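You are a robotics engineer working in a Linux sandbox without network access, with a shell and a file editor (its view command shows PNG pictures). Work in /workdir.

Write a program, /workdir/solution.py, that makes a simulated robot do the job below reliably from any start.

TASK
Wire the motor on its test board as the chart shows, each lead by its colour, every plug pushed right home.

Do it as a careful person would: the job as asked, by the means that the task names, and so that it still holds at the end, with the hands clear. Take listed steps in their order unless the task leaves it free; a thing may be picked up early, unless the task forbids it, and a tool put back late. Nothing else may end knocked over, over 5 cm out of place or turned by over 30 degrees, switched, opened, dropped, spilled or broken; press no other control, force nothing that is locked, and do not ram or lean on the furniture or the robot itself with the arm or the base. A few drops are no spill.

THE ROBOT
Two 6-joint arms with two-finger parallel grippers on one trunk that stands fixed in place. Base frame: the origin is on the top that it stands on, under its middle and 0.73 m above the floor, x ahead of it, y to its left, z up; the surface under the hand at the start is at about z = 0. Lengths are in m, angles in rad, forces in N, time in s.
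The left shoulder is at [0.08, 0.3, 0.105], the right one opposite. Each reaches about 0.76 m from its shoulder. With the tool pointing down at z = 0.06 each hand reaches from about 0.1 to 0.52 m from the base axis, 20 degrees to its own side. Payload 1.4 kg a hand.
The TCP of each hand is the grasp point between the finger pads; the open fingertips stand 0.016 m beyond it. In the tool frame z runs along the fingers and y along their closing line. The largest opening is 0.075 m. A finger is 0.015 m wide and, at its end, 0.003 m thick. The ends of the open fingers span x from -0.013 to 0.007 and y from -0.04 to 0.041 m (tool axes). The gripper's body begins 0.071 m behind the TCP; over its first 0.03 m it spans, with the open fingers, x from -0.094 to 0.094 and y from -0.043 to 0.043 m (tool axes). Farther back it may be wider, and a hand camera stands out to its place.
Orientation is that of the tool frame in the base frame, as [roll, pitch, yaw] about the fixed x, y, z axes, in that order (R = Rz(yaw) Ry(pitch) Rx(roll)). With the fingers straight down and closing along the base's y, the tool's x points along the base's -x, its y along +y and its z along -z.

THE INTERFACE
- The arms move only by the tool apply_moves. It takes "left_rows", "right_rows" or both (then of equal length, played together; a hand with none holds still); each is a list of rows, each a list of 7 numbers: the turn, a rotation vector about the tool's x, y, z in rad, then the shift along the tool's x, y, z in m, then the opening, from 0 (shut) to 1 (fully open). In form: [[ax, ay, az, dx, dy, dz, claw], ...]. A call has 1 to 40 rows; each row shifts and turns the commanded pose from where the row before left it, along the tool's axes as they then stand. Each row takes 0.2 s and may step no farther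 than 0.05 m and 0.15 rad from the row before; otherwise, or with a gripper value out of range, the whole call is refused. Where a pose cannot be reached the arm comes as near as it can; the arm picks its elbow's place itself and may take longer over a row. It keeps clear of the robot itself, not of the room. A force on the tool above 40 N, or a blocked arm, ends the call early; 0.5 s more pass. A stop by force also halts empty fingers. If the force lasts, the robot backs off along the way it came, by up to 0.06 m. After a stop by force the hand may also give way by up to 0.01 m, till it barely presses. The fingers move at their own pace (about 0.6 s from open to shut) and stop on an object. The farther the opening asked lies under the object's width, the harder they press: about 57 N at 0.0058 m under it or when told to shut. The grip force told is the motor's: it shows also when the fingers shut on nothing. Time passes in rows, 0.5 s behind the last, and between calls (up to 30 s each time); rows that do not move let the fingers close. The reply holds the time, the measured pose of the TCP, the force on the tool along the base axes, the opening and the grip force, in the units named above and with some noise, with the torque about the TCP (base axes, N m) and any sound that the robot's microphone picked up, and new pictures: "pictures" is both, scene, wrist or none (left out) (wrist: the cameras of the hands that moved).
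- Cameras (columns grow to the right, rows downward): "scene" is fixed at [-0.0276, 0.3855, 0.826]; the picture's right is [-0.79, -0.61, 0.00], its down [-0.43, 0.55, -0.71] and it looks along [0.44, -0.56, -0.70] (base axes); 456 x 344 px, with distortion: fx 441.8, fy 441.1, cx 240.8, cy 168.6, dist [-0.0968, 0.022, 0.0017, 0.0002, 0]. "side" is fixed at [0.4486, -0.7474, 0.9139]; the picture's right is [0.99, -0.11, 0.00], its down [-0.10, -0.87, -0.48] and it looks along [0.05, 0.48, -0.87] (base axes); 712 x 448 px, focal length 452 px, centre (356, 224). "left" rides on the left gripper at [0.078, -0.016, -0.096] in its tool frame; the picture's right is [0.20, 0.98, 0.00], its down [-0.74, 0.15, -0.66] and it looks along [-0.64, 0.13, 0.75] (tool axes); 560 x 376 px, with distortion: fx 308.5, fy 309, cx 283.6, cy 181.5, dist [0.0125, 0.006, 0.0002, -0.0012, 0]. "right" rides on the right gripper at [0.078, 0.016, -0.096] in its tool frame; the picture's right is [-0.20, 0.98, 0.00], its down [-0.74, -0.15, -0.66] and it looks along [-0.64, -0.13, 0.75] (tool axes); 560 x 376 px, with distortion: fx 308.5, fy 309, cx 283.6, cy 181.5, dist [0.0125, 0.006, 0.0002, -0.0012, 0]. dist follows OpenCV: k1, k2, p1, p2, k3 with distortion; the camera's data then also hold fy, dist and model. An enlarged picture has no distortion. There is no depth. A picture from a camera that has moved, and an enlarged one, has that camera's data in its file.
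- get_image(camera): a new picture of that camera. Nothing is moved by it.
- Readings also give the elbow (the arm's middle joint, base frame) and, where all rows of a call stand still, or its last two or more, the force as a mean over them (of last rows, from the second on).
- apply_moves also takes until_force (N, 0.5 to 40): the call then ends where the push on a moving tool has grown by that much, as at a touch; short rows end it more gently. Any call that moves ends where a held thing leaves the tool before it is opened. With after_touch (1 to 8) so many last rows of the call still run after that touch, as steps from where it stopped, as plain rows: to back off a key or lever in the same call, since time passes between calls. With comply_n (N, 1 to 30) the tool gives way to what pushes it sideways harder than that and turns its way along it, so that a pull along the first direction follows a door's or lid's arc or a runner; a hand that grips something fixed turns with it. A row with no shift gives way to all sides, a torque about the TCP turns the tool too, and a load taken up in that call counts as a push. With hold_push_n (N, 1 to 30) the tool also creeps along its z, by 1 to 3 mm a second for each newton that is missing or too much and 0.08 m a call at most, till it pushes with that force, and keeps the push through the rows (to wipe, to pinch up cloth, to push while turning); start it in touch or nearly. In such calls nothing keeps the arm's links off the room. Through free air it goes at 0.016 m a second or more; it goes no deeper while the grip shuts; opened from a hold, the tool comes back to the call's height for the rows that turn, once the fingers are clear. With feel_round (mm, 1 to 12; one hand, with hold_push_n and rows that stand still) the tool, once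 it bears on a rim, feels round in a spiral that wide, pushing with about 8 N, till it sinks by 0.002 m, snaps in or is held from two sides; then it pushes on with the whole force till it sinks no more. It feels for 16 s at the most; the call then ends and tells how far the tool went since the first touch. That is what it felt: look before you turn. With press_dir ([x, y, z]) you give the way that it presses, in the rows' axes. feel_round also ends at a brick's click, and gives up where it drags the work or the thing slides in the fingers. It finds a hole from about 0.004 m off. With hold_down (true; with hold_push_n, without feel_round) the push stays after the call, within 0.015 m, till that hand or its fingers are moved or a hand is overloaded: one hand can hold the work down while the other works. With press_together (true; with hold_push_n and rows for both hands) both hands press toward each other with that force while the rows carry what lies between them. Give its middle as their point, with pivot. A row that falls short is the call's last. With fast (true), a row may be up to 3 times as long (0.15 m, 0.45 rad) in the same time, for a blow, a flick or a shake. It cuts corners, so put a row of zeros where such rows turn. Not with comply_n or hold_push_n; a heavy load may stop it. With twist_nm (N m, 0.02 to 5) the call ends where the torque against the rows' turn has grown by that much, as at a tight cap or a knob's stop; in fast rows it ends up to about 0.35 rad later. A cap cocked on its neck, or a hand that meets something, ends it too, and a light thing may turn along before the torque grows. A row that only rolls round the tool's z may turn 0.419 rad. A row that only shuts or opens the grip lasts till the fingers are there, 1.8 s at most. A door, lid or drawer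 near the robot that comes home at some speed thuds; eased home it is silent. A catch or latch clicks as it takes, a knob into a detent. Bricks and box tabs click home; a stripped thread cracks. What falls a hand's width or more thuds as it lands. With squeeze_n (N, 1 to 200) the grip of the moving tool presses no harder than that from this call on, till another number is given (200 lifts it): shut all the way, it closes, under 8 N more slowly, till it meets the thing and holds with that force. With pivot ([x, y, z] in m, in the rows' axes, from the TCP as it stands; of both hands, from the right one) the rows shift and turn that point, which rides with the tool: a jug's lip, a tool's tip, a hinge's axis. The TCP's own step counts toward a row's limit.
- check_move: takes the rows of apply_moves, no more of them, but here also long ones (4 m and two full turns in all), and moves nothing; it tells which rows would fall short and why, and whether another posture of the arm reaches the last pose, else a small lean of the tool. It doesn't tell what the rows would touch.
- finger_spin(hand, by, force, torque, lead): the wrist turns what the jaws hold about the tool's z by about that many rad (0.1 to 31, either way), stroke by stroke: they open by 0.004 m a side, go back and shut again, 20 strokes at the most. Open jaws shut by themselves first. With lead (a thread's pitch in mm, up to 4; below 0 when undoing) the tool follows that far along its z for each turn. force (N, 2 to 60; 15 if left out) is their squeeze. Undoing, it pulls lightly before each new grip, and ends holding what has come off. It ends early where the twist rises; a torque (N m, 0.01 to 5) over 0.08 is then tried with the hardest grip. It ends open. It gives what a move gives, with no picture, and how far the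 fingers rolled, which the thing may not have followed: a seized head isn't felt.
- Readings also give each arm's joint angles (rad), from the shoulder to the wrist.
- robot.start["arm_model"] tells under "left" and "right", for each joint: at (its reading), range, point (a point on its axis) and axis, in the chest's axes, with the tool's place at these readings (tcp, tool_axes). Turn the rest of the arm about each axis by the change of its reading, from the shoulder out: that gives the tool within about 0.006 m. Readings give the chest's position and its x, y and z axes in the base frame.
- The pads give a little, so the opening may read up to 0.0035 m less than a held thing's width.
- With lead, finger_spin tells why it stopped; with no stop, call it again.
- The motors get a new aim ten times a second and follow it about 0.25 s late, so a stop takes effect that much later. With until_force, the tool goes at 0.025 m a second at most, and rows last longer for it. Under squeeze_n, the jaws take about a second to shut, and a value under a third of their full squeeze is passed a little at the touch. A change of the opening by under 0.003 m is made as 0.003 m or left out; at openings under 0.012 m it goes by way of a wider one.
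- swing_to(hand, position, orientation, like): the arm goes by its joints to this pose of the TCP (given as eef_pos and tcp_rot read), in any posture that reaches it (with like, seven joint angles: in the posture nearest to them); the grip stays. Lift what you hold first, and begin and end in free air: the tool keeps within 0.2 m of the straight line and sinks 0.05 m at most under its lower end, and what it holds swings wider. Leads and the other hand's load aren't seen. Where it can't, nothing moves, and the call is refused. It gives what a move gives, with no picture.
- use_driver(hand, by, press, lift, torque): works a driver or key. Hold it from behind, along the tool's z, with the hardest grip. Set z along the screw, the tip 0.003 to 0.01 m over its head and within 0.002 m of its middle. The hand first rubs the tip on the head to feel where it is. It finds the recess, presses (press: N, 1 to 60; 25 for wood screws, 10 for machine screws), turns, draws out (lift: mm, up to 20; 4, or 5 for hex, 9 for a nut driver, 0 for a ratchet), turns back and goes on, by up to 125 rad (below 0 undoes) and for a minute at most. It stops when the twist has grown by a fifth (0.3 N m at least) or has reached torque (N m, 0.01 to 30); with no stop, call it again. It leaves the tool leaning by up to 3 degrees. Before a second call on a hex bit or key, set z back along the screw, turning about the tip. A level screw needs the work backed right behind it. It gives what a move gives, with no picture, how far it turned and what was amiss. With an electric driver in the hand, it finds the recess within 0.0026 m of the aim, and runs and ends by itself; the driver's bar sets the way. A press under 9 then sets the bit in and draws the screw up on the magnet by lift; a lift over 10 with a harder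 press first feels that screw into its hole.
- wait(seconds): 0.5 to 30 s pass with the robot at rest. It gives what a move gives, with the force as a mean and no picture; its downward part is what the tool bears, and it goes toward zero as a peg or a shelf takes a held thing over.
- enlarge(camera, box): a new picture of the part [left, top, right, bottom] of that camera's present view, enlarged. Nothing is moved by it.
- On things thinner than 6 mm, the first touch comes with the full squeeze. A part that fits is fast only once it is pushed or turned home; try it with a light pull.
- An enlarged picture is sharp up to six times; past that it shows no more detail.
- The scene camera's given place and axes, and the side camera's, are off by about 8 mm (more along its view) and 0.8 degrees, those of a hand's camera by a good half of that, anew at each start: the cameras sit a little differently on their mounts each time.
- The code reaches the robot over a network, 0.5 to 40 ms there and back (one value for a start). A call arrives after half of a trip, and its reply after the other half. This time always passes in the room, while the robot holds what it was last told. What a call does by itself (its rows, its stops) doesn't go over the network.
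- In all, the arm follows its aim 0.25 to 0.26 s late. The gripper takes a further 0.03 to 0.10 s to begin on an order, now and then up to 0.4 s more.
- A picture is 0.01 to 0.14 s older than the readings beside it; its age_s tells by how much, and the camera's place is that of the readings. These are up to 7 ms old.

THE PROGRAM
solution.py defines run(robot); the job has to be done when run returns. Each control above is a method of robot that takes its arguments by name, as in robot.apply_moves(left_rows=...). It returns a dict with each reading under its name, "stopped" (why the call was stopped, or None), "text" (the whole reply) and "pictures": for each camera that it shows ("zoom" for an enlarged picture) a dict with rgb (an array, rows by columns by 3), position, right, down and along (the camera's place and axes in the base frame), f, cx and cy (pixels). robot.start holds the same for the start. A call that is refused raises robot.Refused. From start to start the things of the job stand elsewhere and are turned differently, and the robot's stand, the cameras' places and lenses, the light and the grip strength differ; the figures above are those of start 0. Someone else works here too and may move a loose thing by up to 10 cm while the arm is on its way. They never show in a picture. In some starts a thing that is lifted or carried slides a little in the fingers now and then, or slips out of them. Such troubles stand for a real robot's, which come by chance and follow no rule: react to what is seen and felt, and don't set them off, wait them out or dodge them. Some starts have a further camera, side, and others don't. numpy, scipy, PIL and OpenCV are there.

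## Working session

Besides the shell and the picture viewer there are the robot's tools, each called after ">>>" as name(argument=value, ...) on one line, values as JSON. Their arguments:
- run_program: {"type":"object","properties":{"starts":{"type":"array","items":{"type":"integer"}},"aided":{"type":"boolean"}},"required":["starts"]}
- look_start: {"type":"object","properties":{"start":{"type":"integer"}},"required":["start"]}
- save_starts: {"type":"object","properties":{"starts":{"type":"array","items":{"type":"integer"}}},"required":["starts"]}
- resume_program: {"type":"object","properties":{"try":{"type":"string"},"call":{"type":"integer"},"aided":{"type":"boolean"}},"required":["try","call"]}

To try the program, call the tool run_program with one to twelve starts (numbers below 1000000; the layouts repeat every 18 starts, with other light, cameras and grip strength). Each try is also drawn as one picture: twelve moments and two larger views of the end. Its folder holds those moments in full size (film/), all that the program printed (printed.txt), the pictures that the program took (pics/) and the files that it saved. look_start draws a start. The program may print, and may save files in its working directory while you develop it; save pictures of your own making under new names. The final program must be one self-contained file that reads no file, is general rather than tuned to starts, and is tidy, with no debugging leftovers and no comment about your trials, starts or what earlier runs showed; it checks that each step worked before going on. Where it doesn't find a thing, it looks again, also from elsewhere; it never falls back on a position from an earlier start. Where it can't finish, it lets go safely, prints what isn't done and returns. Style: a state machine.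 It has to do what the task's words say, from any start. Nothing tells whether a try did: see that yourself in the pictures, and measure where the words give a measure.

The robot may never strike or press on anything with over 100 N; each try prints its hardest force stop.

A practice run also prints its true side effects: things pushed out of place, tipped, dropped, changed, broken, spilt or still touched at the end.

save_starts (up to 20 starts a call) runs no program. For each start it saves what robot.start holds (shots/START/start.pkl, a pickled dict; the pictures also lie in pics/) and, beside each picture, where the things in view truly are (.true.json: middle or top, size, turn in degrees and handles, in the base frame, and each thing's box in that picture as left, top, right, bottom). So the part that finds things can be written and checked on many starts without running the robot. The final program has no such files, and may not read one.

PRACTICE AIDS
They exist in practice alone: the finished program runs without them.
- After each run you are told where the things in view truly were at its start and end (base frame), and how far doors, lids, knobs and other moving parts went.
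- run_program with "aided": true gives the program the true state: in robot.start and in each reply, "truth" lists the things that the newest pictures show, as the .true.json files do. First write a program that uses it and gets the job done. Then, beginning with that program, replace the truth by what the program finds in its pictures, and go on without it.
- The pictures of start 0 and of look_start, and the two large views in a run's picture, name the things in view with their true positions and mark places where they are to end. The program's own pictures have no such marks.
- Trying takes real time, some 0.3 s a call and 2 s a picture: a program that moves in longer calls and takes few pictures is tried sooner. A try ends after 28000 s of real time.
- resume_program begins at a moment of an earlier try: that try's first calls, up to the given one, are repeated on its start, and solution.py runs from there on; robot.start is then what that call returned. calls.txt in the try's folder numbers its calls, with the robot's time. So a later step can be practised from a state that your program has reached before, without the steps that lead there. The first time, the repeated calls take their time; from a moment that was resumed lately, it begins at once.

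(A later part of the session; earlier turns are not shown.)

```bash
cd /workdir; cat s/a_geo.py s/b_view.py s/c_board.py s/d_room.py
```

```text
from contextlib import suppress
from functools import partial
from itertools import islice, product

import numpy as np
import cv2
from scipy import ndimage as ndi
from scipy.optimize import least_squares
from scipy.spatial.transform import Rotation as Rot

UP = np.array([0., 0., 1.])
rad, deg = np.radians, np.degrees


# ---------------------------------------------------------------- geometry
def rotv(v):
    return cv2.Rodrigues(np.asarray(v, float))[0]


def logr(R):
    return Rot.from_matrix(R).as_rotvec()


def frame(R=np.eye(3), p=(0, 0, 0)):
    T = np.eye(4)
    T[:3, :3], T[:3, 3] = R, p
    return T


def twist(x):
    return frame(rotv(x[3:6]), x[:3])


def flat(x, y, yaw, z=0.):
    return twist([x, y, z, 0, 0, yaw])


def inv(T):
    return frame(T[:3, :3].T, -T[:3, :3].T @ T[:3, 3])


def ap(T, P):
    return np.asarray(P) @ T[:3, :3].T + T[:3, 3]


def shifted(T, d):
    return frame(T[:3, :3], T[:3, 3] + d)


def unit(v):
    return np.asarray(v, float) / np.linalg.norm(v, axis=-1, keepdims=True)


def heading(a):
    return np.array([np.cos(a), np.sin(a), 0.])


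def bearing(v):
    return np.arctan2(v[1], v[0])


def wrap(a):
    return (a + np.pi) % (2 * np.pi) - np.pi


def ramp(x, a, b):
    return np.clip((x - a) / (b - a), 0, 1)


def attitude(side, tilt):
    """Tool axes with the camera toward the bearing `side`, leant by `tilt` so that the camera sinks."""
    return rotv(UP * (side + np.pi)) @ rotv([0, -tilt, 0]) @ np.diag([-1., 1., -1.])


# -------------------------------------------------------------- kinematics
SHOULDER, UPPER, FORE, WRIST = (.02, .105), .264, (.245, .06), .074
FLANGE = frame([[0, 0, 1], [0, 1, 0], [-1, 0, 0]], (.1663, 0, -.044))
LINKS = np.array([(0, 0, 0), (SHOULDER[0], 0, SHOULDER[1]), (0, 0, UPPER), (FORE[0], 0, FORE[1]), (WRIST, 0, 0), (0, 0, 0)])
AXES = np.eye(3)[[2, 1, 1, 1, 2, 0]]
Q_LOW = np.array([-2.58, -1.535, -1.535, -1.535, -1.535, -2.059])
Q_HIGH = np.array([2.58, 2.059, 1.483, 1.535, 1.535, 2.059])
ELBOW_STRAIGHT = -.9
STIFFNESS = np.array([80., 80., 80., 15., 10., 10.])


def chain(base, q):
    """Tool pose, joint places and joint axes at the joint angles q."""
    R, p, places, axes = np.eye(3), np.array(base, float), [], []
    for link, axis, angle in zip(LINKS, AXES, q):
        p = p + R @ link
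        places.append(p)
        axes.append(R @ axis)
        R = R @ rotv(axis * angle)
    return frame(R, p) @ FLANGE, np.array(places), np.array(axes)


def solve(base, T):
    """Joint angles for a tool pose, and the room left to the nearest limit (below 0: out of reach)."""
    x, z = T[:3, 0], T[:3, 2]
    w = T[:3, 3] - base - FLANGE[0, 3] * z + FLANGE[2, 3] * x
    yaw = bearing(w)
    out, left = heading(yaw), heading(yaw + np.pi / 2)
    side, pitch = np.arcsin(np.clip(z @ left, -1, 1)), np.arctan2(-z[2], z @ out)
    r = w @ out - WRIST * np.cos(pitch) - SHOULDER[0]
    h = w[2] + WRIST * np.sin(pitch) - SHOULDER[1]
    fore, span = np.hypot(*FORE), np.hypot(r, h)
    bend = np.arccos(np.clip((span ** 2 - UPPER ** 2 - fore ** 2) / (2 * UPPER * fore), -1, 1))
    shoulder = np.arctan2(r, h) - np.arctan2(fore * np.sin(bend), UPPER + fore * np.cos(bend))
    elbow = bend - np.arctan2(*FORE)
    normal = out * np.sin(pitch) + UP * np.cos(pitch)
    roll = np.arctan2(x @ np.cross(normal, z), -x @ normal)
    q = np.array([yaw, shoulder, elbow, wrap(pitch - shoulder - elbow), side, roll])
    return q, min((q - Q_LOW).min(), (Q_HIGH - q).min(), 10 * (UPPER + fore - span))


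# ---------------------------------------------------------------- pictures
class View:
    """One picture with its lens data and the camera's pose T (x right, y down, z along the view)."""

    def __init__(self, picture):
        self.rgb = self.whole = np.asarray(picture['rgb']).astype(np.float32)
        self.size = np.array(self.rgb.shape[1::-1])
        self.f = np.array([picture['f'], picture.get('fy', picture['f'])])
        self.centre = np.array([picture['cx'], picture['cy']])
        self.dist = np.array(picture.get('dist', np.zeros(5)), float)
        axes = np.c_[picture['right'], picture['down'], picture['along']]
        self.T = frame(Rot.from_matrix(axes).as_matrix(), picture['position'])

    def project(self, P):
        """Pixels of points that are given in the camera's axes; far outside for those not ahead of it."""
        n = P[..., :2] / np.maximum(P[..., 2:], 1e-3)
        x, y = np.moveaxis(np.clip(n, -1.5, 1.5), -1, 0)
        r, (k1, k2, p1, p2, k3) = x * x + y * y, self.dist
        g = 1 + r * (k1 + r * (k2 + r * k3))
        bent = np.stack([x * g + 2 * p1 * x * y + p2 * (r + 2 * x * x), y * g + p1 * (r + 2 * y * y) + 2 * p2 * x * y], -1)
        return np.where(P[..., 2:] > .01, self.centre + self.f * bent, -1e3)

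    def pixels(self, P):
        return self.project(ap(inv(self.T), P))

    def rays(self, uv):
        lens = np.array([[self.f[0], 0, self.centre[0]], [0, self.f[1], self.centre[1]], [0, 0, 1]])
        flat_points = cv2.undistortPoints(np.reshape(uv, (-1, 1, 2)).astype(float), lens, self.dist)[:, 0]
        return unit(np.c_[flat_points, np.ones(len(flat_points))]) @ self.T[:3, :3].T

    def hide(self, groups):
        """Blank what lies behind groups of balls (place in the camera's axes and radius)."""
        mask = np.zeros(self.rgb.shape[:2], np.uint8)
        for balls in groups:
            rim = balls[:, None, :3] + balls[:, None, 3:] * np.array([heading(a) for a in np.arange(8) * np.pi / 4])
            cv2.fillConvexPoly(mask, cv2.convexHull(self.project(rim[rim[..., 2] > .01]).astype(np.int32)), 1)
        self.rgb = np.where(mask[..., None] > 0, np.float32(np.nan), self.whole)

    def holds(self, uv, margin=0):
        return ((uv >= margin) & (uv <= self.size - 1 - margin)).all(-1)

    def sample(self, uv, image=None):
        """Colours at a two-dimensional array of pixels; NaN outside the picture."""
        uv = uv.astype(np.float32)
        return cv2.remap(self.rgb if image is None else image, uv[..., 0], uv[..., 1], cv2.INTER_LINEAR,
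                         borderMode=cv2.BORDER_CONSTANT, borderValue=(np.nan,) * 4)


def grid(x0, x1, y0, y1, step, z):
    X, Y = np.meshgrid(np.arange(x0, x1, step), np.arange(y0, y1, step))
    return np.stack([X, Y, np.full_like(X, z)], -1)


# hue and its width in degrees, and the range over which the colour's strength comes to count
TINTS = dict(red=(-3, 14, .35, .6), brown=(-38, 16, .12, .24), blue=(128, 16, .3, .5), green=(-138, 16, .52, .76),
             gold=(-70, 22, .08, .18), yellow=(-85, 18, .6, 1.), wood=(-25, 22, .2, .35))


def likeness(rgb, colour):
    """How much each pixel looks like a colour, from 0 to 1."""
    rgb = np.nan_to_num(rgb)
    c, bright = np.log(rgb + 4), rgb.max(-1)
    a, b = c[..., 0] - c[..., 1] - .02, c[..., 2] - c[..., 1] + .06
    strength = np.hypot(a, b)
    if colour == 'white':
        return ramp(strength, .2, .1) * ramp(bright, 55, 85)
    hue, width, faint, full = TINTS[colour]
    like = ramp(np.abs(wrap(np.arctan2(b, a) - rad(hue))), rad(1.7 * width), rad(width)) * ramp(strength, faint, full)
    if colour == 'brown':
        like *= ramp(strength, 1.1, .9)
    if colour == 'gold':
        like *= ramp(bright, 45, 90)
    return like.astype(np.float32)


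# --------------------------------------------------------------- the board
# Its own axes: x from the supply block to the capacitor's block, y from the sockets to the motor.
TOP, DISC = .05, .008
SOCKETS = dict(L=(-.1090, .0097), N=(-.1090, -.0354), PE=(-.1090, -.0805), U1=(-.0377, -.0354), U2=(-.0377, -.0805),
               E=(.0069, -.0805), Z1=(.0516, -.0354), Z2=(.0516, -.0805), C1=(.1258, -.0354), C2=(.1258, -.0805))
BLOCKS = [(-.1561, -.0863, -.1054, .0449), (-.0608, .0742, -.1054, .0047), (.0977, .1544, -.1054, .0047)]
PLATE, MAINS = (-.165, .165, -.115, .115), (-.146, -.097, .062, .102)
HOLES = np.array([(x, y, TOP) for x, y in SOCKETS.values()])


def inside(P, box, margin=0.):
    return (P[..., 0] > box[0] - margin) & (P[..., 0] < box[1] + margin) & (P[..., 1] > box[2] - margin) & (P[..., 1] < box[3] + margin)


def search_board(view, step=.004):
    """The board's rough pose from its white blocks, yellow box and dark plate, and how well they match."""
    G = grid(-.15, .95, -.8, .8, step, TOP)
    top = view.sample(view.pixels(G), cv2.GaussianBlur(view.rgb, (0, 0), .7))
    bright = np.nan_to_num(top).min(-1)
    maps = [(likeness(top, 'white') * ramp(bright, 70, 130)).astype(np.float32), likeness(top, 'yellow'), likeness(top, 'wood')]
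    T = grid(-.22, .2201, -.22, .2201, step, 0)
    best = (0, None)
    for yaw in rad(np.arange(0, 360, 4)):
        P = T @ rotv(UP * yaw)
        blocks = sum(inside(P, b) for b in BLOCKS) > 0
        rim = ~blocks & (sum(inside(P, b, .03) for b in BLOCKS) > 0)
        box, plate = inside(P, MAINS), inside(P, PLATE) & ~blocks
        masks = blocks / blocks.sum() - rim / rim.sum(), .4 * box / box.sum(), .6 * plate / plate.sum() - .6 * blocks / blocks.sum()
        score = sum(cv2.filter2D(m, -1, k.astype(np.float32), borderType=cv2.BORDER_CONSTANT) for m, k in zip(maps, masks))
        i = np.unravel_index(score.argmax(), score.shape)
        if score[i] > best[0]:
            best = (score[i], flat(*G[i][:2], yaw))
    return best


def find_discs(view, CB, step=.0015):
    """Socket discs (dark in blue on a white block) near the board as expected, in the board's plane."""
    G = grid(-.24, .24, -.2, .12, step, TOP)
    top = view.sample(view.project(ap(CB, G)))
    blue = np.nan_to_num(top[..., 2])
    K = grid(-.012, .0121, -.012, .0121, step, 0)
    r, angle = np.hypot(K[..., 0], K[..., 1]), np.arctan2(K[..., 1], K[..., 0])

    def mean(mask):
        return cv2.filter2D(blue, -1, (mask / mask.sum()).astype(np.float32))

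    sectors = [np.cos(angle - k * np.pi / 3) > .86 for k in range(6)]
    within = np.max([mean((r > .003) & (r < .0062) & s) for s in sectors], 0)
    around = np.sort([mean((r > .0095) & (r < .012) & s) for s in sectors], 0)[1]
    score = cv2.GaussianBlur((around - within) / (around + within + 20), (0, 0), 1.)
    peaks = (score == ndi.maximum_filter(score, 11)) & (score > .14)
    order = np.argsort(-score[peaks])[:16]
    return G[peaks][order], cv2.blur(likeness(top, 'yellow'), (7, 7))[peaks][order] > .3


def match_discs(view, CB, slack):
    """Correct the board's pose before the camera by the discs seen; `slack` is how far off it may be."""
    found, yellow = find_discs(view, CB)
    seen, holes = found[:, :2] @ [1, 1j], HOLES[:, :2] @ [1, 1j]
    alike = np.array([name in ('PE', 'E') for name in SOCKETS])[:, None] == yellow
    pairs, best = np.argwhere(alike), (2.2, None)
    for n, (a, i) in enumerate(pairs):
        for b, j in pairs[n + 1:]:
            if a == b or i == j or abs(seen[i] - holes[a]) > 1.5 * slack:
                continue
            turn = (seen[j] - seen[i]) / (holes[b] - holes[a])
            if abs(turn - 1) > 4 * slack:
                continue
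            miss = np.where(alike, np.abs((seen[i] + turn * (holes - holes[a]))[:, None] - seen), 1)
            score = np.clip(1 - (miss.min(1) / .012) ** 2, 0, 1).sum() - .5 * (abs(seen[i] - holes[a]) / slack) ** 2
            if score > best[0]:
                best = (score, miss)
    if best[1] is None:
        return None
    used = best[1].min(1) < .012
    rays = unit(ap(CB, found[best[1].argmin(1)[used]]))

    def misses(x):
        P = ap(twist(x) @ CB, HOLES[used])
        return np.r_[np.cross(rays, P).ravel() / .001, x / (slack * np.array([.4, .4, .4, 1.6, 1.6, 1.6]))]

    return twist(least_squares(misses, np.zeros(6), loss='soft_l1', x_scale=.01).x) @ CB


def board_edges():
    """Points on the rims of discs and blocks, their normals toward the white side, and their socket or -1."""
    rows = []
    for k, hole in enumerate(HOLES):
        rows += [(hole + DISC * heading(a), heading(a), k) for a in np.arange(20) * np.pi / 10]
    for x0, x1, y0, y1 in BLOCKS:
        corners = np.array([(x0, y0, TOP), (x1, y0, TOP), (x1, y1, TOP), (x0, y1, TOP)]) - .0009 * UP
        for p, q in zip(corners, np.roll(corners, -1, 0)):
            count = int(np.linalg.norm(q - p) / .008)
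            rows += [(p + (q - p) * (i + .5) / count, np.cross(UP, unit(q - p)), -1) for i in range(count)]
    return [np.array(column) for column in zip(*rows)]


EDGE, EDGE_NORMAL, EDGE_SOCKET = board_edges()


def steepest(profiles, places, width):
    """Where each profile rises most steeply, and its values on both sides of that place."""
    step, count = places[1] - places[0], len(places)
    w = max(1, int(round(width / step)))
    slope = ndi.gaussian_filter1d(profiles, .6 * w, axis=1, order=1)
    i, n = slope[:, w + 1:-w - 1].argmax(1) + w + 1, np.arange(len(profiles))
    a, b, c = slope[n, i - 1], slope[n, i], slope[n, i + 1]
    where = places[i] + step * np.clip(.5 * (a - c) / np.minimum(a - 2 * b + c, -1e-6), -1, 1)
    return where, profiles[n, np.maximum(i - 2 * w, 0)], profiles[n, np.minimum(i + 2 * w, count - 1)]


def trace_edges(view, CB, reach):
    """How far each rim point lies off along its normal in the picture, and whether it is seen."""
    places = np.linspace(-reach - .0012, reach + .0012, 41)
    blue = view.sample(view.project(ap(CB, EDGE[:, None] + EDGE_NORMAL[:, None] * places[:, None])))[..., 2]
    seen = np.isfinite(blue).all(1)
    off, dark, light = steepest(np.nan_to_num(blue), places, .0008)
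    contrast = (light - dark) / (light + dark + 10)
    seen &= contrast > np.where(EDGE_SOCKET >= 0, .2, .08)
    if seen.any():
        seen &= light > .5 * np.percentile(light[seen], 70)
    return off, seen


def fit_edges(view, CB, spread, reaches=(.004, .003, .002, .0015)):
    """Refine the board's pose before the camera; returns it, its covariance, and how much of each disc's rim agrees."""
    prior, firm = CB, np.diag(1 / (spread * np.array([1, 1, 1, 4, 4, 4])) ** 2)
    for reach in reaches:
        off, seen = trace_edges(view, CB, reach)
        rays = ap(CB, EDGE + EDGE_NORMAL * off[:, None])[seen]
        for _ in range(5):
            P = ap(CB, EDGE[seen])
            planes = unit(np.cross(rays, np.cross(UP, EDGE_NORMAL[seen]) @ CB[:3, :3].T))
            miss, J = (P * planes).sum(1), np.c_[planes, np.cross(P, planes)]
            noise = np.maximum(.6 * P[:, 2] / view.f[0], .0002)
            weight = np.where(EDGE_SOCKET[seen] >= 0, 1, .3) / noise ** 2 / (1 + (miss / (noise * reach / .001)) ** 2) ** 2
            moved = CB @ inv(prior)
            pull = firm @ np.r_[moved[:3, 3], logr(moved[:3, :3])]
            covariance = np.linalg.inv(J.T @ (J * weight[:, None]) + firm)
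            CB = twist(-covariance @ (J.T @ (weight * miss) + pull)) @ CB
    agreeing = EDGE_SOCKET[seen][np.abs(miss) < 1.5 * noise]
    return CB, covariance, np.bincount(agreeing[agreeing >= 0], minlength=len(HOLES)) / 20


# ---------------------------------------------------------------- the room
CHART_SIZE, CHART_LEAN = (.42, .3), rad(30)
CHART_FACE = twist([0, 0, .005, np.pi / 2 - CHART_LEAN, 0, 0])
FINGER = np.array([(.002, .002, .012, .004), (-.004, .004, -.002, .008), (-.003, .008, -.022, .011), (-.024, .006, -.025, .008),
                   (-.008, .014, -.05, .015), (-.034, .008, -.035, .009), (-.045, .01, -.045, .012), (-.075, .012, -.06, .015)])
PALM = np.array([(x, y, -.088, .02) for x in (-.075, -.045, -.01) for y in (-.025, .025)] +
                [(-.044, 0, -.125, .035), (-.044, 0, -.17, .035), (.035, 0, -.125, .012), (.06, 0, -.11, .014)])


def solid(T, box, top, bottom=0., rounding=0.):
    """An upright box in the frame T, with its sides swollen by `rounding`."""
    low, high = np.array([box[0], box[2], bottom]), np.array([box[1], box[3], top])
    return np.r_[inv(T @ frame(p=(low + high) / 2))[:3].ravel(), (high - low) / 2, rounding]


def post(T, at, radius, top):
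    return solid(T, (at[0], at[0], at[1], at[1]), top, rounding=radius)


def cube(at, half):
    return solid(frame(p=at), (-half, half, -half, half), half, -half)


def board_solids(B):
    return [solid(B, PLATE, .018), solid(B, MAINS, .047), solid(B, (-.048, .06, .03, .11), .097), solid(B, (-.072, -.04, .065, .075), .062),
            post(B, (.125, .067), .017, .087)] + [solid(B, block, TOP) for block in BLOCKS]


def chart_solids(C):
    half = CHART_SIZE[0] / 2
    return [solid(C @ CHART_FACE, (-half, half, 0, CHART_SIZE[1]), 0, -.01), solid(C, (-half, half, 0, .195), .008),
            solid(C, (-half + .03, half - .03, .08, .195), .14)]


def distances(solids, P):
    """From each point to the nearest solid."""
    M = solids[:, :12].reshape(-1, 3, 4)
    d = np.maximum(np.abs(M[:, :, :3] @ P.T + M[:, :, 3:]) - solids[:, 12:15, None], 0)
    return np.hypot(np.maximum(np.hypot(d[:, 0], d[:, 1]) - solids[:, 15:], 0), d[:, 2]).min(0, initial=np.inf)


def cast(eye, rays, solids):
    """Where rays that point downward meet the solids or the table."""
    P = eye + 0 * rays
    for _ in range(50):
        P = P + rays * np.minimum(distances(solids, P), P[:, 2] / -rays[:, 2])[:, None]
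    return P


def fingers(gap):
    """Balls (place and radius) that stand for the two fingers, tip first."""
    one = FINGER + [0, gap / 2, 0, 0]
    return np.stack([one, one * [1, -1, 1, 1]], 1).reshape(-1, 4)
```

```bash
cd /workdir; cat s/e_arm.py; cat s/f_calib.py
```

```text
# ----------------------------------------------------------------- the arm
class Trouble(Exception):
    """A step did not work out."""


class Stopped(Trouble):
    """The robot ended a move early."""


BASE_RADIUS, BASE_TOP = .06, .17
FULL_GAP, FINGERTIP = .075, np.array([.0055, .0018, .016])
MASSES = np.array([1.1, .7, .45, .37, .9])
SAG = np.array([0, .0014, .0015, .0047, .015, 0])
FRICTION = np.array([[-.004, -.018, -.014, -.011, -.013, -.011], [.005, .012, .01, .013, .013, .013]])
JERKINESS = np.array([.0012, .004, .003, .0025, .002, .002])
EASY_POSTURE = (-.2, .1, 1.1, 0, 0)
ROCKING = np.array([(0, 0, 0, np.cos(a), np.sin(a), 0) for a in np.arange(12) * np.pi / 3])
SUBSETS = np.array([[k >> j & 1 for j in range(6)] for k in range(1, 64)], bool)


def weight_torques(q):
    T, P, axes = chain(np.zeros(3), q)
    centres = np.array([(P[1] + P[2]) / 2, .3 * P[2] + .7 * P[3], (P[3] + P[4]) / 2, P[4], ap(T, [-.04, 0, -.11])])
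    borne = np.triu(np.ones((6, 5)), -1) * MASSES * 9.8
    levers = borne @ centres - borne.sum(1)[:, None] * P
    return axes[:, 1] * levers[:, 0] - axes[:, 0] * levers[:, 1]


def explore(ends, clear):
    """A way between two sets of joint angles, from two trees of `clear` steps that grow toward each other; or None."""
    def nearest(tree, q):
        return min(tree, key=lambda way: np.linalg.norm(way[-1] - q))

    rng, trees = np.random.default_rng(0), [[[q]] for q in ends]
    low, high = np.maximum(np.minimum(*ends) - .6, [*Q_LOW[:2], ELBOW_STRAIGHT, *Q_LOW[3:]]), np.minimum(np.maximum(*ends) + .6, Q_HIGH)
    for k in range(1200):
        aim = rng.uniform(low + .1, high - .1)
        way = nearest(trees[k % 2], aim)
        q = way[-1] + unit(aim - way[-1]) * min(np.linalg.norm(aim - way[-1]), rng.uniform(.1, .5))
        if clear(way[-1], q):
            trees[k % 2].append([*way, q])
            back = nearest(trees[1 - k % 2], q)
            if clear(q, back[-1]):
                way = [*way, q, *back[::-1]][::1 - 2 * (k % 2)]
                for i in range(len(way)):
                    del way[i + 1:max((j for j in range(i + 2, len(way)) if clear(way[i], way[j])), default=0)]
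                return way
    return None


class Arm:
    """One arm. Its q and T are the true ones as far as calibration knows them; `read` and `aim` are the motors'."""

    def __init__(self, robot, hand):
        self.robot, self.hand = robot, hand
        self.base = np.array([.06, .3 if hand == 'left' else -.3, 0.])
        self.offset, self.sag, self.lag, self.spring = np.zeros(6), SAG, FRICTION.copy(), np.zeros(6)
        self.note(robot.start)
        self.lens = View(robot.start['pictures'][hand])
        self.given_mount = inv(self.read_pose) @ self.lens.T
        self.mount, self.aim, self.gap, self.load = self.given_mount, None, self.span, np.zeros((0, 4))
        self.screen(self.lens, .015, .006)

    def note(self, reply):
        self.reply = reply
        self.read_pose = frame(Rot.from_euler('xyz', reply[self.hand + '_tcp_rot']).as_matrix(), reply[self.hand + '_eef_pos'])
        self.read = solve(self.base, self.read_pose)[0]
        self.span, self.squeeze = reply[self.hand + '_finger_gap'], reply[self.hand + '_gripper_force']

    def error(self, q):
        return self.offset + self.sag * weight_torques(q)

    @property
    def q(self):
        return self.read + self.error(self.read + self.offset)

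    @property
    def T(self):
        return self.pose(self.q)

    def pose(self, q):
        return chain(self.base, q)[0]

    def reach(self, T, margin=.04):
        """Joint angles for a tool pose, or None."""
        q = solve(self.base, T)[0]
        motors = q - self.error(q) if q[2] > ELBOW_STRAIGHT else q + 9
        return q if min((motors - Q_LOW).min(), (Q_HIGH - motors).min()) > margin else None

    def lean(self, T, point=np.zeros(3)):
        """Joint angles that bring a point of the tool where T has it, leaning outward as little as need be."""
        at = ap(T, point)
        for tilt in rad(np.arange(0, 110, 3)):
            R = rotv(heading(bearing(at - self.base) - np.pi / 2) * tilt) @ T[:3, :3]
            q = self.reach(frame(R, at - R @ point))
            if q is not None and abs(wrap(q[0] - bearing(at - self.base))) < 1.2:
                return q
        return None

    @property
    def eye(self):
        return ap(self.T, self.mount[:3, 3])

    def lowest(self):
        """The height of the lowest corner of the fingertips."""
        return ap(self.T, [(x, side * (self.span / 2 + FINGERTIP[1]), FINGERTIP[2]) for x in (-.008, .004) for side in (-1, 1)])[:, 2].min()

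    def sees(self, at):
        return self.lens.holds(self.lens.project(ap(inv(self.mount), at)), -20)

    def look(self, at=None, width=.09):
        """A picture of the hand's camera, enlarged round the point `at` of the tool if one is given."""
        if at is None:
            view = View(self.robot.get_image(camera=self.hand)['pictures'][self.hand])
        else:
            if not self.sees(at):
                raise Trouble('what is to be looked at is out of sight')
            P = ap(inv(self.mount), at)
            half = self.lens.size / self.lens.size[0] * self.lens.f[0] * width / P[2] / 2
            half *= min(1, (self.lens.size / half).min() / 2)
            middle = np.clip(self.lens.project(P), half, self.lens.size - half)
            view = View(self.robot.enlarge(camera=self.hand, box=np.r_[middle - half, middle + half].astype(int).tolist())['pictures']['zoom'])
        view.T = self.T @ self.mount
        self.screen(view, self.span)
        return view

    def screen(self, view, gap, margin=0.):
        """Blank the hand in a picture of its own camera."""
        balls = np.r_[fingers(gap), PALM[:6]] + [0, 0, 0, margin]
        balls[:, :3] = ap(inv(self.mount), balls[:, :3])
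        view.hide([balls[:-6:2], balls[1:-6:2], balls[-6:]])

    # ---- motion
    def anchor(self):
        """Make the commanded pose the one that the arm has now or, where that is refused, one a little way toward an easy posture."""
        self.aim, self.spring = self.read.copy(), np.zeros(6)
        for aim in self.read + np.outer([0, .03, .08, .2], np.r_[self.read[0], EASY_POSTURE] - self.read):
            T = self.pose(aim)
            with suppress(self.robot.Refused):
                self.note(self.robot.swing_to(hand=self.hand, position=T[:3, 3].tolist(), orientation=Rot.from_matrix(T[:3, :3]).as_euler('xyz').tolist()))
                self.aim = aim
                return
            P('  ANCHOR refused')  #D

    def send(self, aims, pace=1., rest=2, **options):
        """Command the motors through these joint angles."""
        if self.aim is None:
            self.anchor()
        rows, claw = [], float(np.clip(self.gap / FULL_GAP, 0, 1))
        for aim in np.clip(np.reshape(aims, (-1, 6)), Q_LOW + .002, Q_HIGH - .002):
            count = 1
            while True:
                poses = [self.pose(q) for q in np.linspace(self.aim, aim, count + 1)]
                steps = np.array([[*logr(d[:3, :3]), *d[:3, 3], claw] for d in (inv(a) @ b for a, b in zip(poses, poses[1:]))])
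                excess = max(np.linalg.norm(steps[:, :3], axis=1).max() / .12, np.linalg.norm(steps[:, 3:6], axis=1).max() / .035) / pace
                if excess <= 1:
                    break
                count = max(count + 1, int(count * excess))
            rows, self.aim = rows + steps.tolist(), aim
        rows += [[0.] * 6 + [claw]] * rest
        heard, astray = '', False
        for i in range(0, len(rows), 40):
            call = {self.hand + '_rows': rows[i:i + 40]}
            try:
                astray |= len(aims) > 0 and 'fall short' in self.robot.check_move(**call)['text']
                if astray: P('  why', self.robot.check_move(**call)['text'][:200])  #D
                self.note(self.robot.apply_moves(**call, **options))
            except self.robot.Refused as why:
                self.aim = None
                raise Trouble(f'a move was refused: {why}')
            heard += self.reply['text']
            if self.reply['stopped']:
                self.aim = None
                raise Stopped(f'a move was stopped: {self.reply["stopped"]}')
        if astray:
            P('  ASTRAY', self.robot.calls)  #D
            self.aim = None
        return heard

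    def bend(self, q, point, force):
        """How far the motors' aim must lie ahead for a point of the tool to push with a force."""
        T, places, axes = chain(self.base, q)
        return np.cross(axes, ap(T, point) - places) @ force / STIFFNESS

    def follow(self, way, push=None, point=np.zeros(3), **options):
        """Go through joint angles, with each motor's aim ahead by as much as its friction holds it back.

        `push` gives for each of them a force that the arm's springs are to put on `point` of the tool."""
        if self.aim is None:
            self.anchor()
        start = at = self.read
        aims, lead, sense = [], self.aim - at - self.spring, np.zeros(6)
        lead = np.clip(lead, self.lag[0] - .015, self.lag[1] + .015)
        for q, force in zip(way, np.broadcast_to(np.zeros(3) if push is None else push, (len(way), 3))):
            step = q - self.error(q) - at
            sense = np.where(np.abs(step) > .001, np.sign(step), sense)
            ahead = np.where(sense > 0, self.lag[1], np.where(sense < 0, self.lag[0], lead))
            ahead = np.where((np.abs(step) < .015) & (sense * lead > sense * ahead), lead, ahead)
            aims += [at + ahead + self.spring] * bool(np.abs(ahead - lead).max() > .01)
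            self.spring = self.bend(q, point, force)
            at, lead = at + step, ahead
            aims.append(at + lead + self.spring)
        heard = self.send(aims, **options)
        if push is None and self.aim is not None:
            behind = self.aim - self.read
            if (behind < FRICTION[0] - .02).any() or (behind > FRICTION[1] + .02).any():
                self.aim = None
            else:
                behind = np.clip(behind, FRICTION - .012, FRICTION + .012)
                self.lag += .3 * (behind - self.lag) * [sense < 0, sense > 0] * (np.abs(self.read - start) > .01)
        return heard

    def push(self, point, force, rock=0.):
        """Put a force on a point of the tool that meets something firm, while the wrist rocks by an angle.

        A move that ends with the aim far ahead of the tool counts as blocked, so such a force is eased again at the end."""
        if self.aim is None:
            self.anchor()
        spring = self.bend(self.q, point, force)
        change, lead = spring - self.spring, np.clip(self.aim - self.read - self.spring, *self.lag)
        ahead = spring + self.sag * STIFFNESS * change + np.select([change < -.002, change > .002], self.lag, lead)
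        kept = min((.045 if force[2] > 0 else .11) / np.linalg.norm((self.pose(self.read + ahead) - self.pose(self.read))[:3, 3]), 1)
        turns = rock * ROCKING if rock else np.zeros((6 if kept < 1 else 0, 6))
        self.spring = kept * spring
        return self.send(self.read + np.r_[ahead + turns, [kept * ahead]], pace=.5)

    def miss(self, T, point, lever):
        now = self.T
        return np.r_[ap(T, point) - ap(now, point), lever * logr(T[:3, :3] @ now[:3, :3].T)]

    def settle(self, T, point, within=.001, lever=.04, upright=1., tries=8):
        """Bring a point of the tool where T has it, by those joints that can be trusted with the step."""
        weights = np.array([1, 1, upright, 1, 1, 1])
        for _ in range(tries):
            miss = weights * self.miss(T, point, lever)
            if np.linalg.norm(miss) < within:
                break
            if np.linalg.norm(miss) > .05:
                raise Trouble('the hand is far from where it should be')
            now, places, axes = chain(self.base, self.q)
            J = weights[:, None] * np.r_[np.cross(axes, ap(now, point) - places).T, lever * axes.T]
            steps = np.linalg.pinv(J * SUBSETS[:, None], 1e-3) @ miss
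            risk = ((steps @ J.T - miss) ** 2).sum(1) + SUBSETS @ (JERKINESS ** 2 * (J ** 2).sum(0))
            self.follow([self.q + steps[risk.argmin()]], rest=1)
        return np.linalg.norm(weights * self.miss(T, point, lever))

    def line(self, T, point=np.zeros(3), step=.015):
        """Joint angles along the straight way of a point of the tool to the pose T, as far as it is in reach."""
        now = self.T
        a, b, turn = ap(now, point), ap(T, point), logr(T[:3, :3] @ now[:3, :3].T)
        way = [self.q]
        for t in np.linspace(0, 1, 2 + int(np.linalg.norm(b - a) / step + np.linalg.norm(turn) / .2))[1:]:
            R = rotv(t * turn) @ now[:3, :3]
            q = self.lean(frame(R, a + t * (b - a) - R @ point), point)
            if q is not None and np.abs(q - way[-1]).max() < .5:
                way.append(q)
        return way[1:]

    def grip(self, gap, force=200):
        self.gap = gap
        self.send([], rest=5, squeeze_n=force)

    # ---- keeping clear
    def balls(self, q, gap, laden=True):
        """Balls that stand for fingers, load, hand and links, and how many of them ride with the tool."""
        T, P, axes = chain(self.base, q)
        tool = np.r_[fingers(gap), self.load[:None if laden else 0], PALM, [(.087, self.mount[1, 3], -.106, .018)]]
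        elbow = P[2] + rotv(axes[2] * (q[1] + q[2])) @ UP * FORE[1]
        links = np.r_[[P[4] + .07 * axes[4], P[4], P[3]], np.linspace(P[3], elbow, 5)[1:], np.linspace(P[2], P[1], 4)[:2]]
        return np.r_[np.c_[ap(T, tool[:, :3]), tool[:, 3]], np.c_[links, np.full(len(links), .042)]], len(tool)

    def own_room(self, balls):
        """The least clearance of some balls from the arm's own base."""
        P = balls[:, :3] - self.base
        return (np.hypot(np.maximum(np.hypot(P[:, 0], P[:, 1]) - BASE_RADIUS, 0), np.maximum(P[:, 2] - BASE_TOP, 0)) - balls[:, 3]).min()

    def room(self, q, solids, gap=None, floor=0., laden=True):
        """The least clearance of the arm from the solids, the table and its own base. Fingertips may come down to `floor`."""
        balls, count = self.balls(q, max(self.gap, self.span) if gap is None else gap, laden)
        above = balls[:, 2] - np.where(np.arange(len(balls)) < 8, floor, 0)
        return min((np.minimum(distances(solids, balls[:, :3]), above) - balls[:, 3]).min(), self.own_room(balls[:count]))

    def route(self, goal, solids, margin=.015, floor=.01, leash=None):
        """A short way to the joint angles `goal` that keeps clear of the solids and within the `leash` (a place and a length)."""
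        ends = [self.q, goal]
        least = [self.room(q, solids, floor=floor) - .003 for q in ends]
        spots = [self.pose(q)[:3, 3] for q in ends]
        slack = leash and max(leash[1], *np.linalg.norm(spots - leash[0], axis=1) + .015)

        def clear(a, b, widening):
            for t in np.random.default_rng(0).permutation(np.linspace(0, 1, 3 + int(np.abs(b - a).max() / .035))):
                q = a + t * (b - a)
                at = self.pose(q)[:3, 3]
                need = min(margin, *(room + widening * np.linalg.norm(at - spot) for room, spot in zip(least, spots)))
                if self.room(q, solids, floor=floor) < need or leash and np.linalg.norm(at - leash[0]) > slack:
                    return False
            return True

        def length(way):
            marks = np.array([ap(self.pose(q), [(0, 0, 0), (.08, 0, -.1), (-.04, 0, -.2)]) for q in way])
            return np.linalg.norm(np.diff(marks, axis=0), axis=2).sum()

        def exits(q, widening):
            T = self.pose(q)
            home = unit((self.base - T[:3, 3]) * [1, 1, 0])
            stops = [self.lean(shifted(T, d * way)) for d in (.03, .07, .12, .18) for way in (UP, -T[:3, 2], UP + home)]
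            stops += [self.lean(shifted(T, .1 * way + .05 * UP)) for way in (np.cross(UP, home), np.cross(home, UP), -home)]
            return [[]] + [[stop] for stop in stops if stop is not None and clear(q, stop, widening)]

        for widening in (.15, .02):
            if clear(*ends, widening):
                return [goal]
            first, last = (exits(q, widening) for q in ends)
            folded = [[(ends[0][0] + goal[0]) / 2, -.4, .35, 1.1, 0, (ends[0][5] + goal[5]) / 2]]
            for way in sorted((np.array([ends[0], *a, *middle, *b, goal]) for a in first for b in last for middle in ([], folded)), key=length):
                if all(clear(a, b, widening) for a, b in zip(way, way[1:])):
                    return list(way[1:])
        for widening in (.05, 0, -.05):
            way = explore(ends, partial(clear, widening=widening))
            if way:
                return way[1:]
        raise Trouble('no clear way')


# ------------------------------------------------------------- calibration
def find_fingertips(views, mount, gap):
    """Pixels of the two fingertips: they stay dark in all views while the background changes. None if unclear."""
    bright = cv2.GaussianBlur(np.percentile([view.whole.max(-1) for view in views], 85, axis=0), (0, 0), .7)
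    tips = []
    for side in (-1, 1):
        ends = (FINGERTIP + [(0, gap / 2, 0), (-.005, gap / 2 + .004, -.03)]) * [1, side, 1]
        (u, v), (_, low) = views[0].project(ap(inv(mount), ends)).astype(int)
        corner = np.maximum([u - 35, v - 28], 0)
        patch = bright[corner[1]:low + 6, corner[0]:u + 35]
        dark, light = np.percentile(patch[-12:], 15), np.median(patch[:6])
        labels = ndi.label(patch < min((dark + light) / 2, 1.5 * dark + 15))[0]
        if light < 1.5 * dark or not labels[-1].any():
            return None
        rows, columns = np.nonzero(labels == np.bincount(labels[-1][labels[-1] > 0]).argmax())
        if rows.min() < 2:
            return None
        tips.append(corner + [columns[rows <= rows.min() + 2].mean(), rows.min() - .5])
    return np.array(tips)


def calibrate(arm, sights, B, firmness):
    """Fit the joints' offsets, the links' sag, the camera's seat and the board's pose to the sights of the board."""
    views = [view for _, view, _, _ in sights]
    tips = find_fingertips(views, arm.given_mount, FULL_GAP) if len(sights) > 4 else None
    spread = np.r_[.02, .01, .013, .045, .035, .045, .0003, .0005, .0005, .002, .005, .001, [.004] * 3, [.009] * 3, firmness, firmness, 3 * firmness]
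    jitter = np.diag(np.array([.0006] * 3 + [.002] * 3) ** 2)
    whiten = [np.linalg.inv(np.linalg.cholesky(4 * covariance + jitter)) for _, _, _, covariance in sights]

    def misses(x):
        arm.offset, arm.sag, arm.mount = x[:6], SAG + x[6:12], arm.given_mount @ twist(x[12:18])
        out = []
        for (read, _, CB, _), W in zip(sights, whiten):
            D = inv(arm.pose(read + arm.error(read + arm.offset)) @ arm.mount) @ B @ flat(*x[18:]) @ inv(CB)
            out.append(W @ np.r_[D[:3, 3], logr(D[:3, :3])])
        if tips is not None:
            ends = (FINGERTIP + [0, FULL_GAP / 2, 0]) * [(1, -1, 1), (1, 1, 1)]
            out.append((views[0].project(ap(inv(arm.mount), ends)) - tips).ravel() / .8)
        out = np.concatenate(out)
        return np.r_[out / (1 + (out / 4) ** 2) ** .25, x / spread]

    x = least_squares(misses, np.zeros(21), x_scale=spread, ftol=1e-4).x
    return B @ flat(*x[18:]), np.sqrt(np.mean(misses(x)[:6 * len(sights)] ** 2)), tips is not None


# --------------------------------------------------------------- the chart
COLOURS = ('brown', 'blue', 'green', 'red', 'white')
DOTS = np.c_[1.231 * HOLES[:, 0], .207 + 1.05 * HOLES[:, 1], np.zeros(len(HOLES))]


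def chart_marks():
    """Points of the chart's face by what is printed there: dots, the legend's patches and bare paper."""
    ring = np.array([heading(a) for a in rad([-135, -45])])
    patches = [(u + du, .055, 0) for u in (-.16, -.08, 0, .08) for du in (-.033, .033)]
    paper = [(u, v, 0) for u in (-.203, .206) for v in (.02, .09, .15, .22)] + [(u, .077, 0) for u in np.arange(-.18, .19, .06)]
    return DOTS, np.array(patches), np.r_[paper, (DOTS[:, None] + .016 * ring).reshape(-1, 3)]


def search_chart(views, B):
    """The pose of the chart, which stands behind the board, and how well it matches."""
    maps = []
    for view in views:
        rgb = cv2.GaussianBlur(view.rgb, (0, 0), .8)
        level = np.nanpercentile(rgb.min(-1), 95)
        vivid = np.ptp(np.log(rgb + 8), axis=-1)
        paper = ramp(rgb.min(-1) / level, .45, .7) * ramp(vivid, .35, .2)
        near_paper = cv2.blur(np.nan_to_num(paper), (25, 25)) > .25
        maps.append([ramp(rgb.max(-1) / level, .6, .35) * near_paper, ramp(vivid, .35, .6) * near_paper, paper])
    best = np.array([0, .17, 0])
    for steps, counts in (((.008, .008, .04), (16, 10, 8)), ((.002, .002, .008), (5, 5, 5))):
        guesses = best + (np.indices(2 * np.array(counts) + 1).reshape(3, -1).T - counts) * steps
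        cos, sin = np.cos(guesses[:, 2:]), np.sin(guesses[:, 2:])
        score = 0
        for k, marks in enumerate(chart_marks()):
            x, y, z = ap(CHART_FACE, marks).T
            P = ap(B, np.stack([guesses[:, :1] + cos * x - sin * y, guesses[:, 1:2] + sin * x + cos * y, 0 * cos + z], -1))
            values = np.array([view.sample(view.pixels(P), m[k].astype(np.float32)) for view, m in zip(views, maps)])
            score = score + (np.nansum(values, 0) / (np.isfinite(values).sum(0) + .1)).mean(1) / 3
        best = guesses[score.argmax()]
    return score.max(), B @ flat(*best)


def read_chart(views, C):
    """For each colour the two sockets that its line joins on the chart; None if that is not plain to see."""
    around = np.array([(r * heading(a) + s * heading(a + np.pi / 2)) for a in np.arange(4) * np.pi / 2
                       for s in np.linspace(-.005, .005, 9) for r in (.012, .015, .018)])
    P = ap(C @ CHART_FACE, DOTS[:, None] + around)
    evidence = np.zeros((len(DOTS), 4))
    for view in views:
        rgb = view.sample(view.pixels(P))
        lines = [likeness(rgb, colour).reshape(len(DOTS), -1, 3).mean(2).max(1) for colour in COLOURS[:4]]
        evidence = np.maximum(evidence, np.transpose(lines))
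    wiring, left = {}, list(SOCKETS)
    for k, colour in enumerate(COLOURS[:4]):
        order = np.argsort(-evidence[:, k])
        wiring[colour] = [list(SOCKETS)[i] for i in order[:2]]
        if evidence[order[1], k] < evidence[order[2], k] + .25 or not set(wiring[colour]) <= set(left):
            return None
        left = [name for name in left if name not in wiring[colour]]
    return {**wiring, 'white': left}
```

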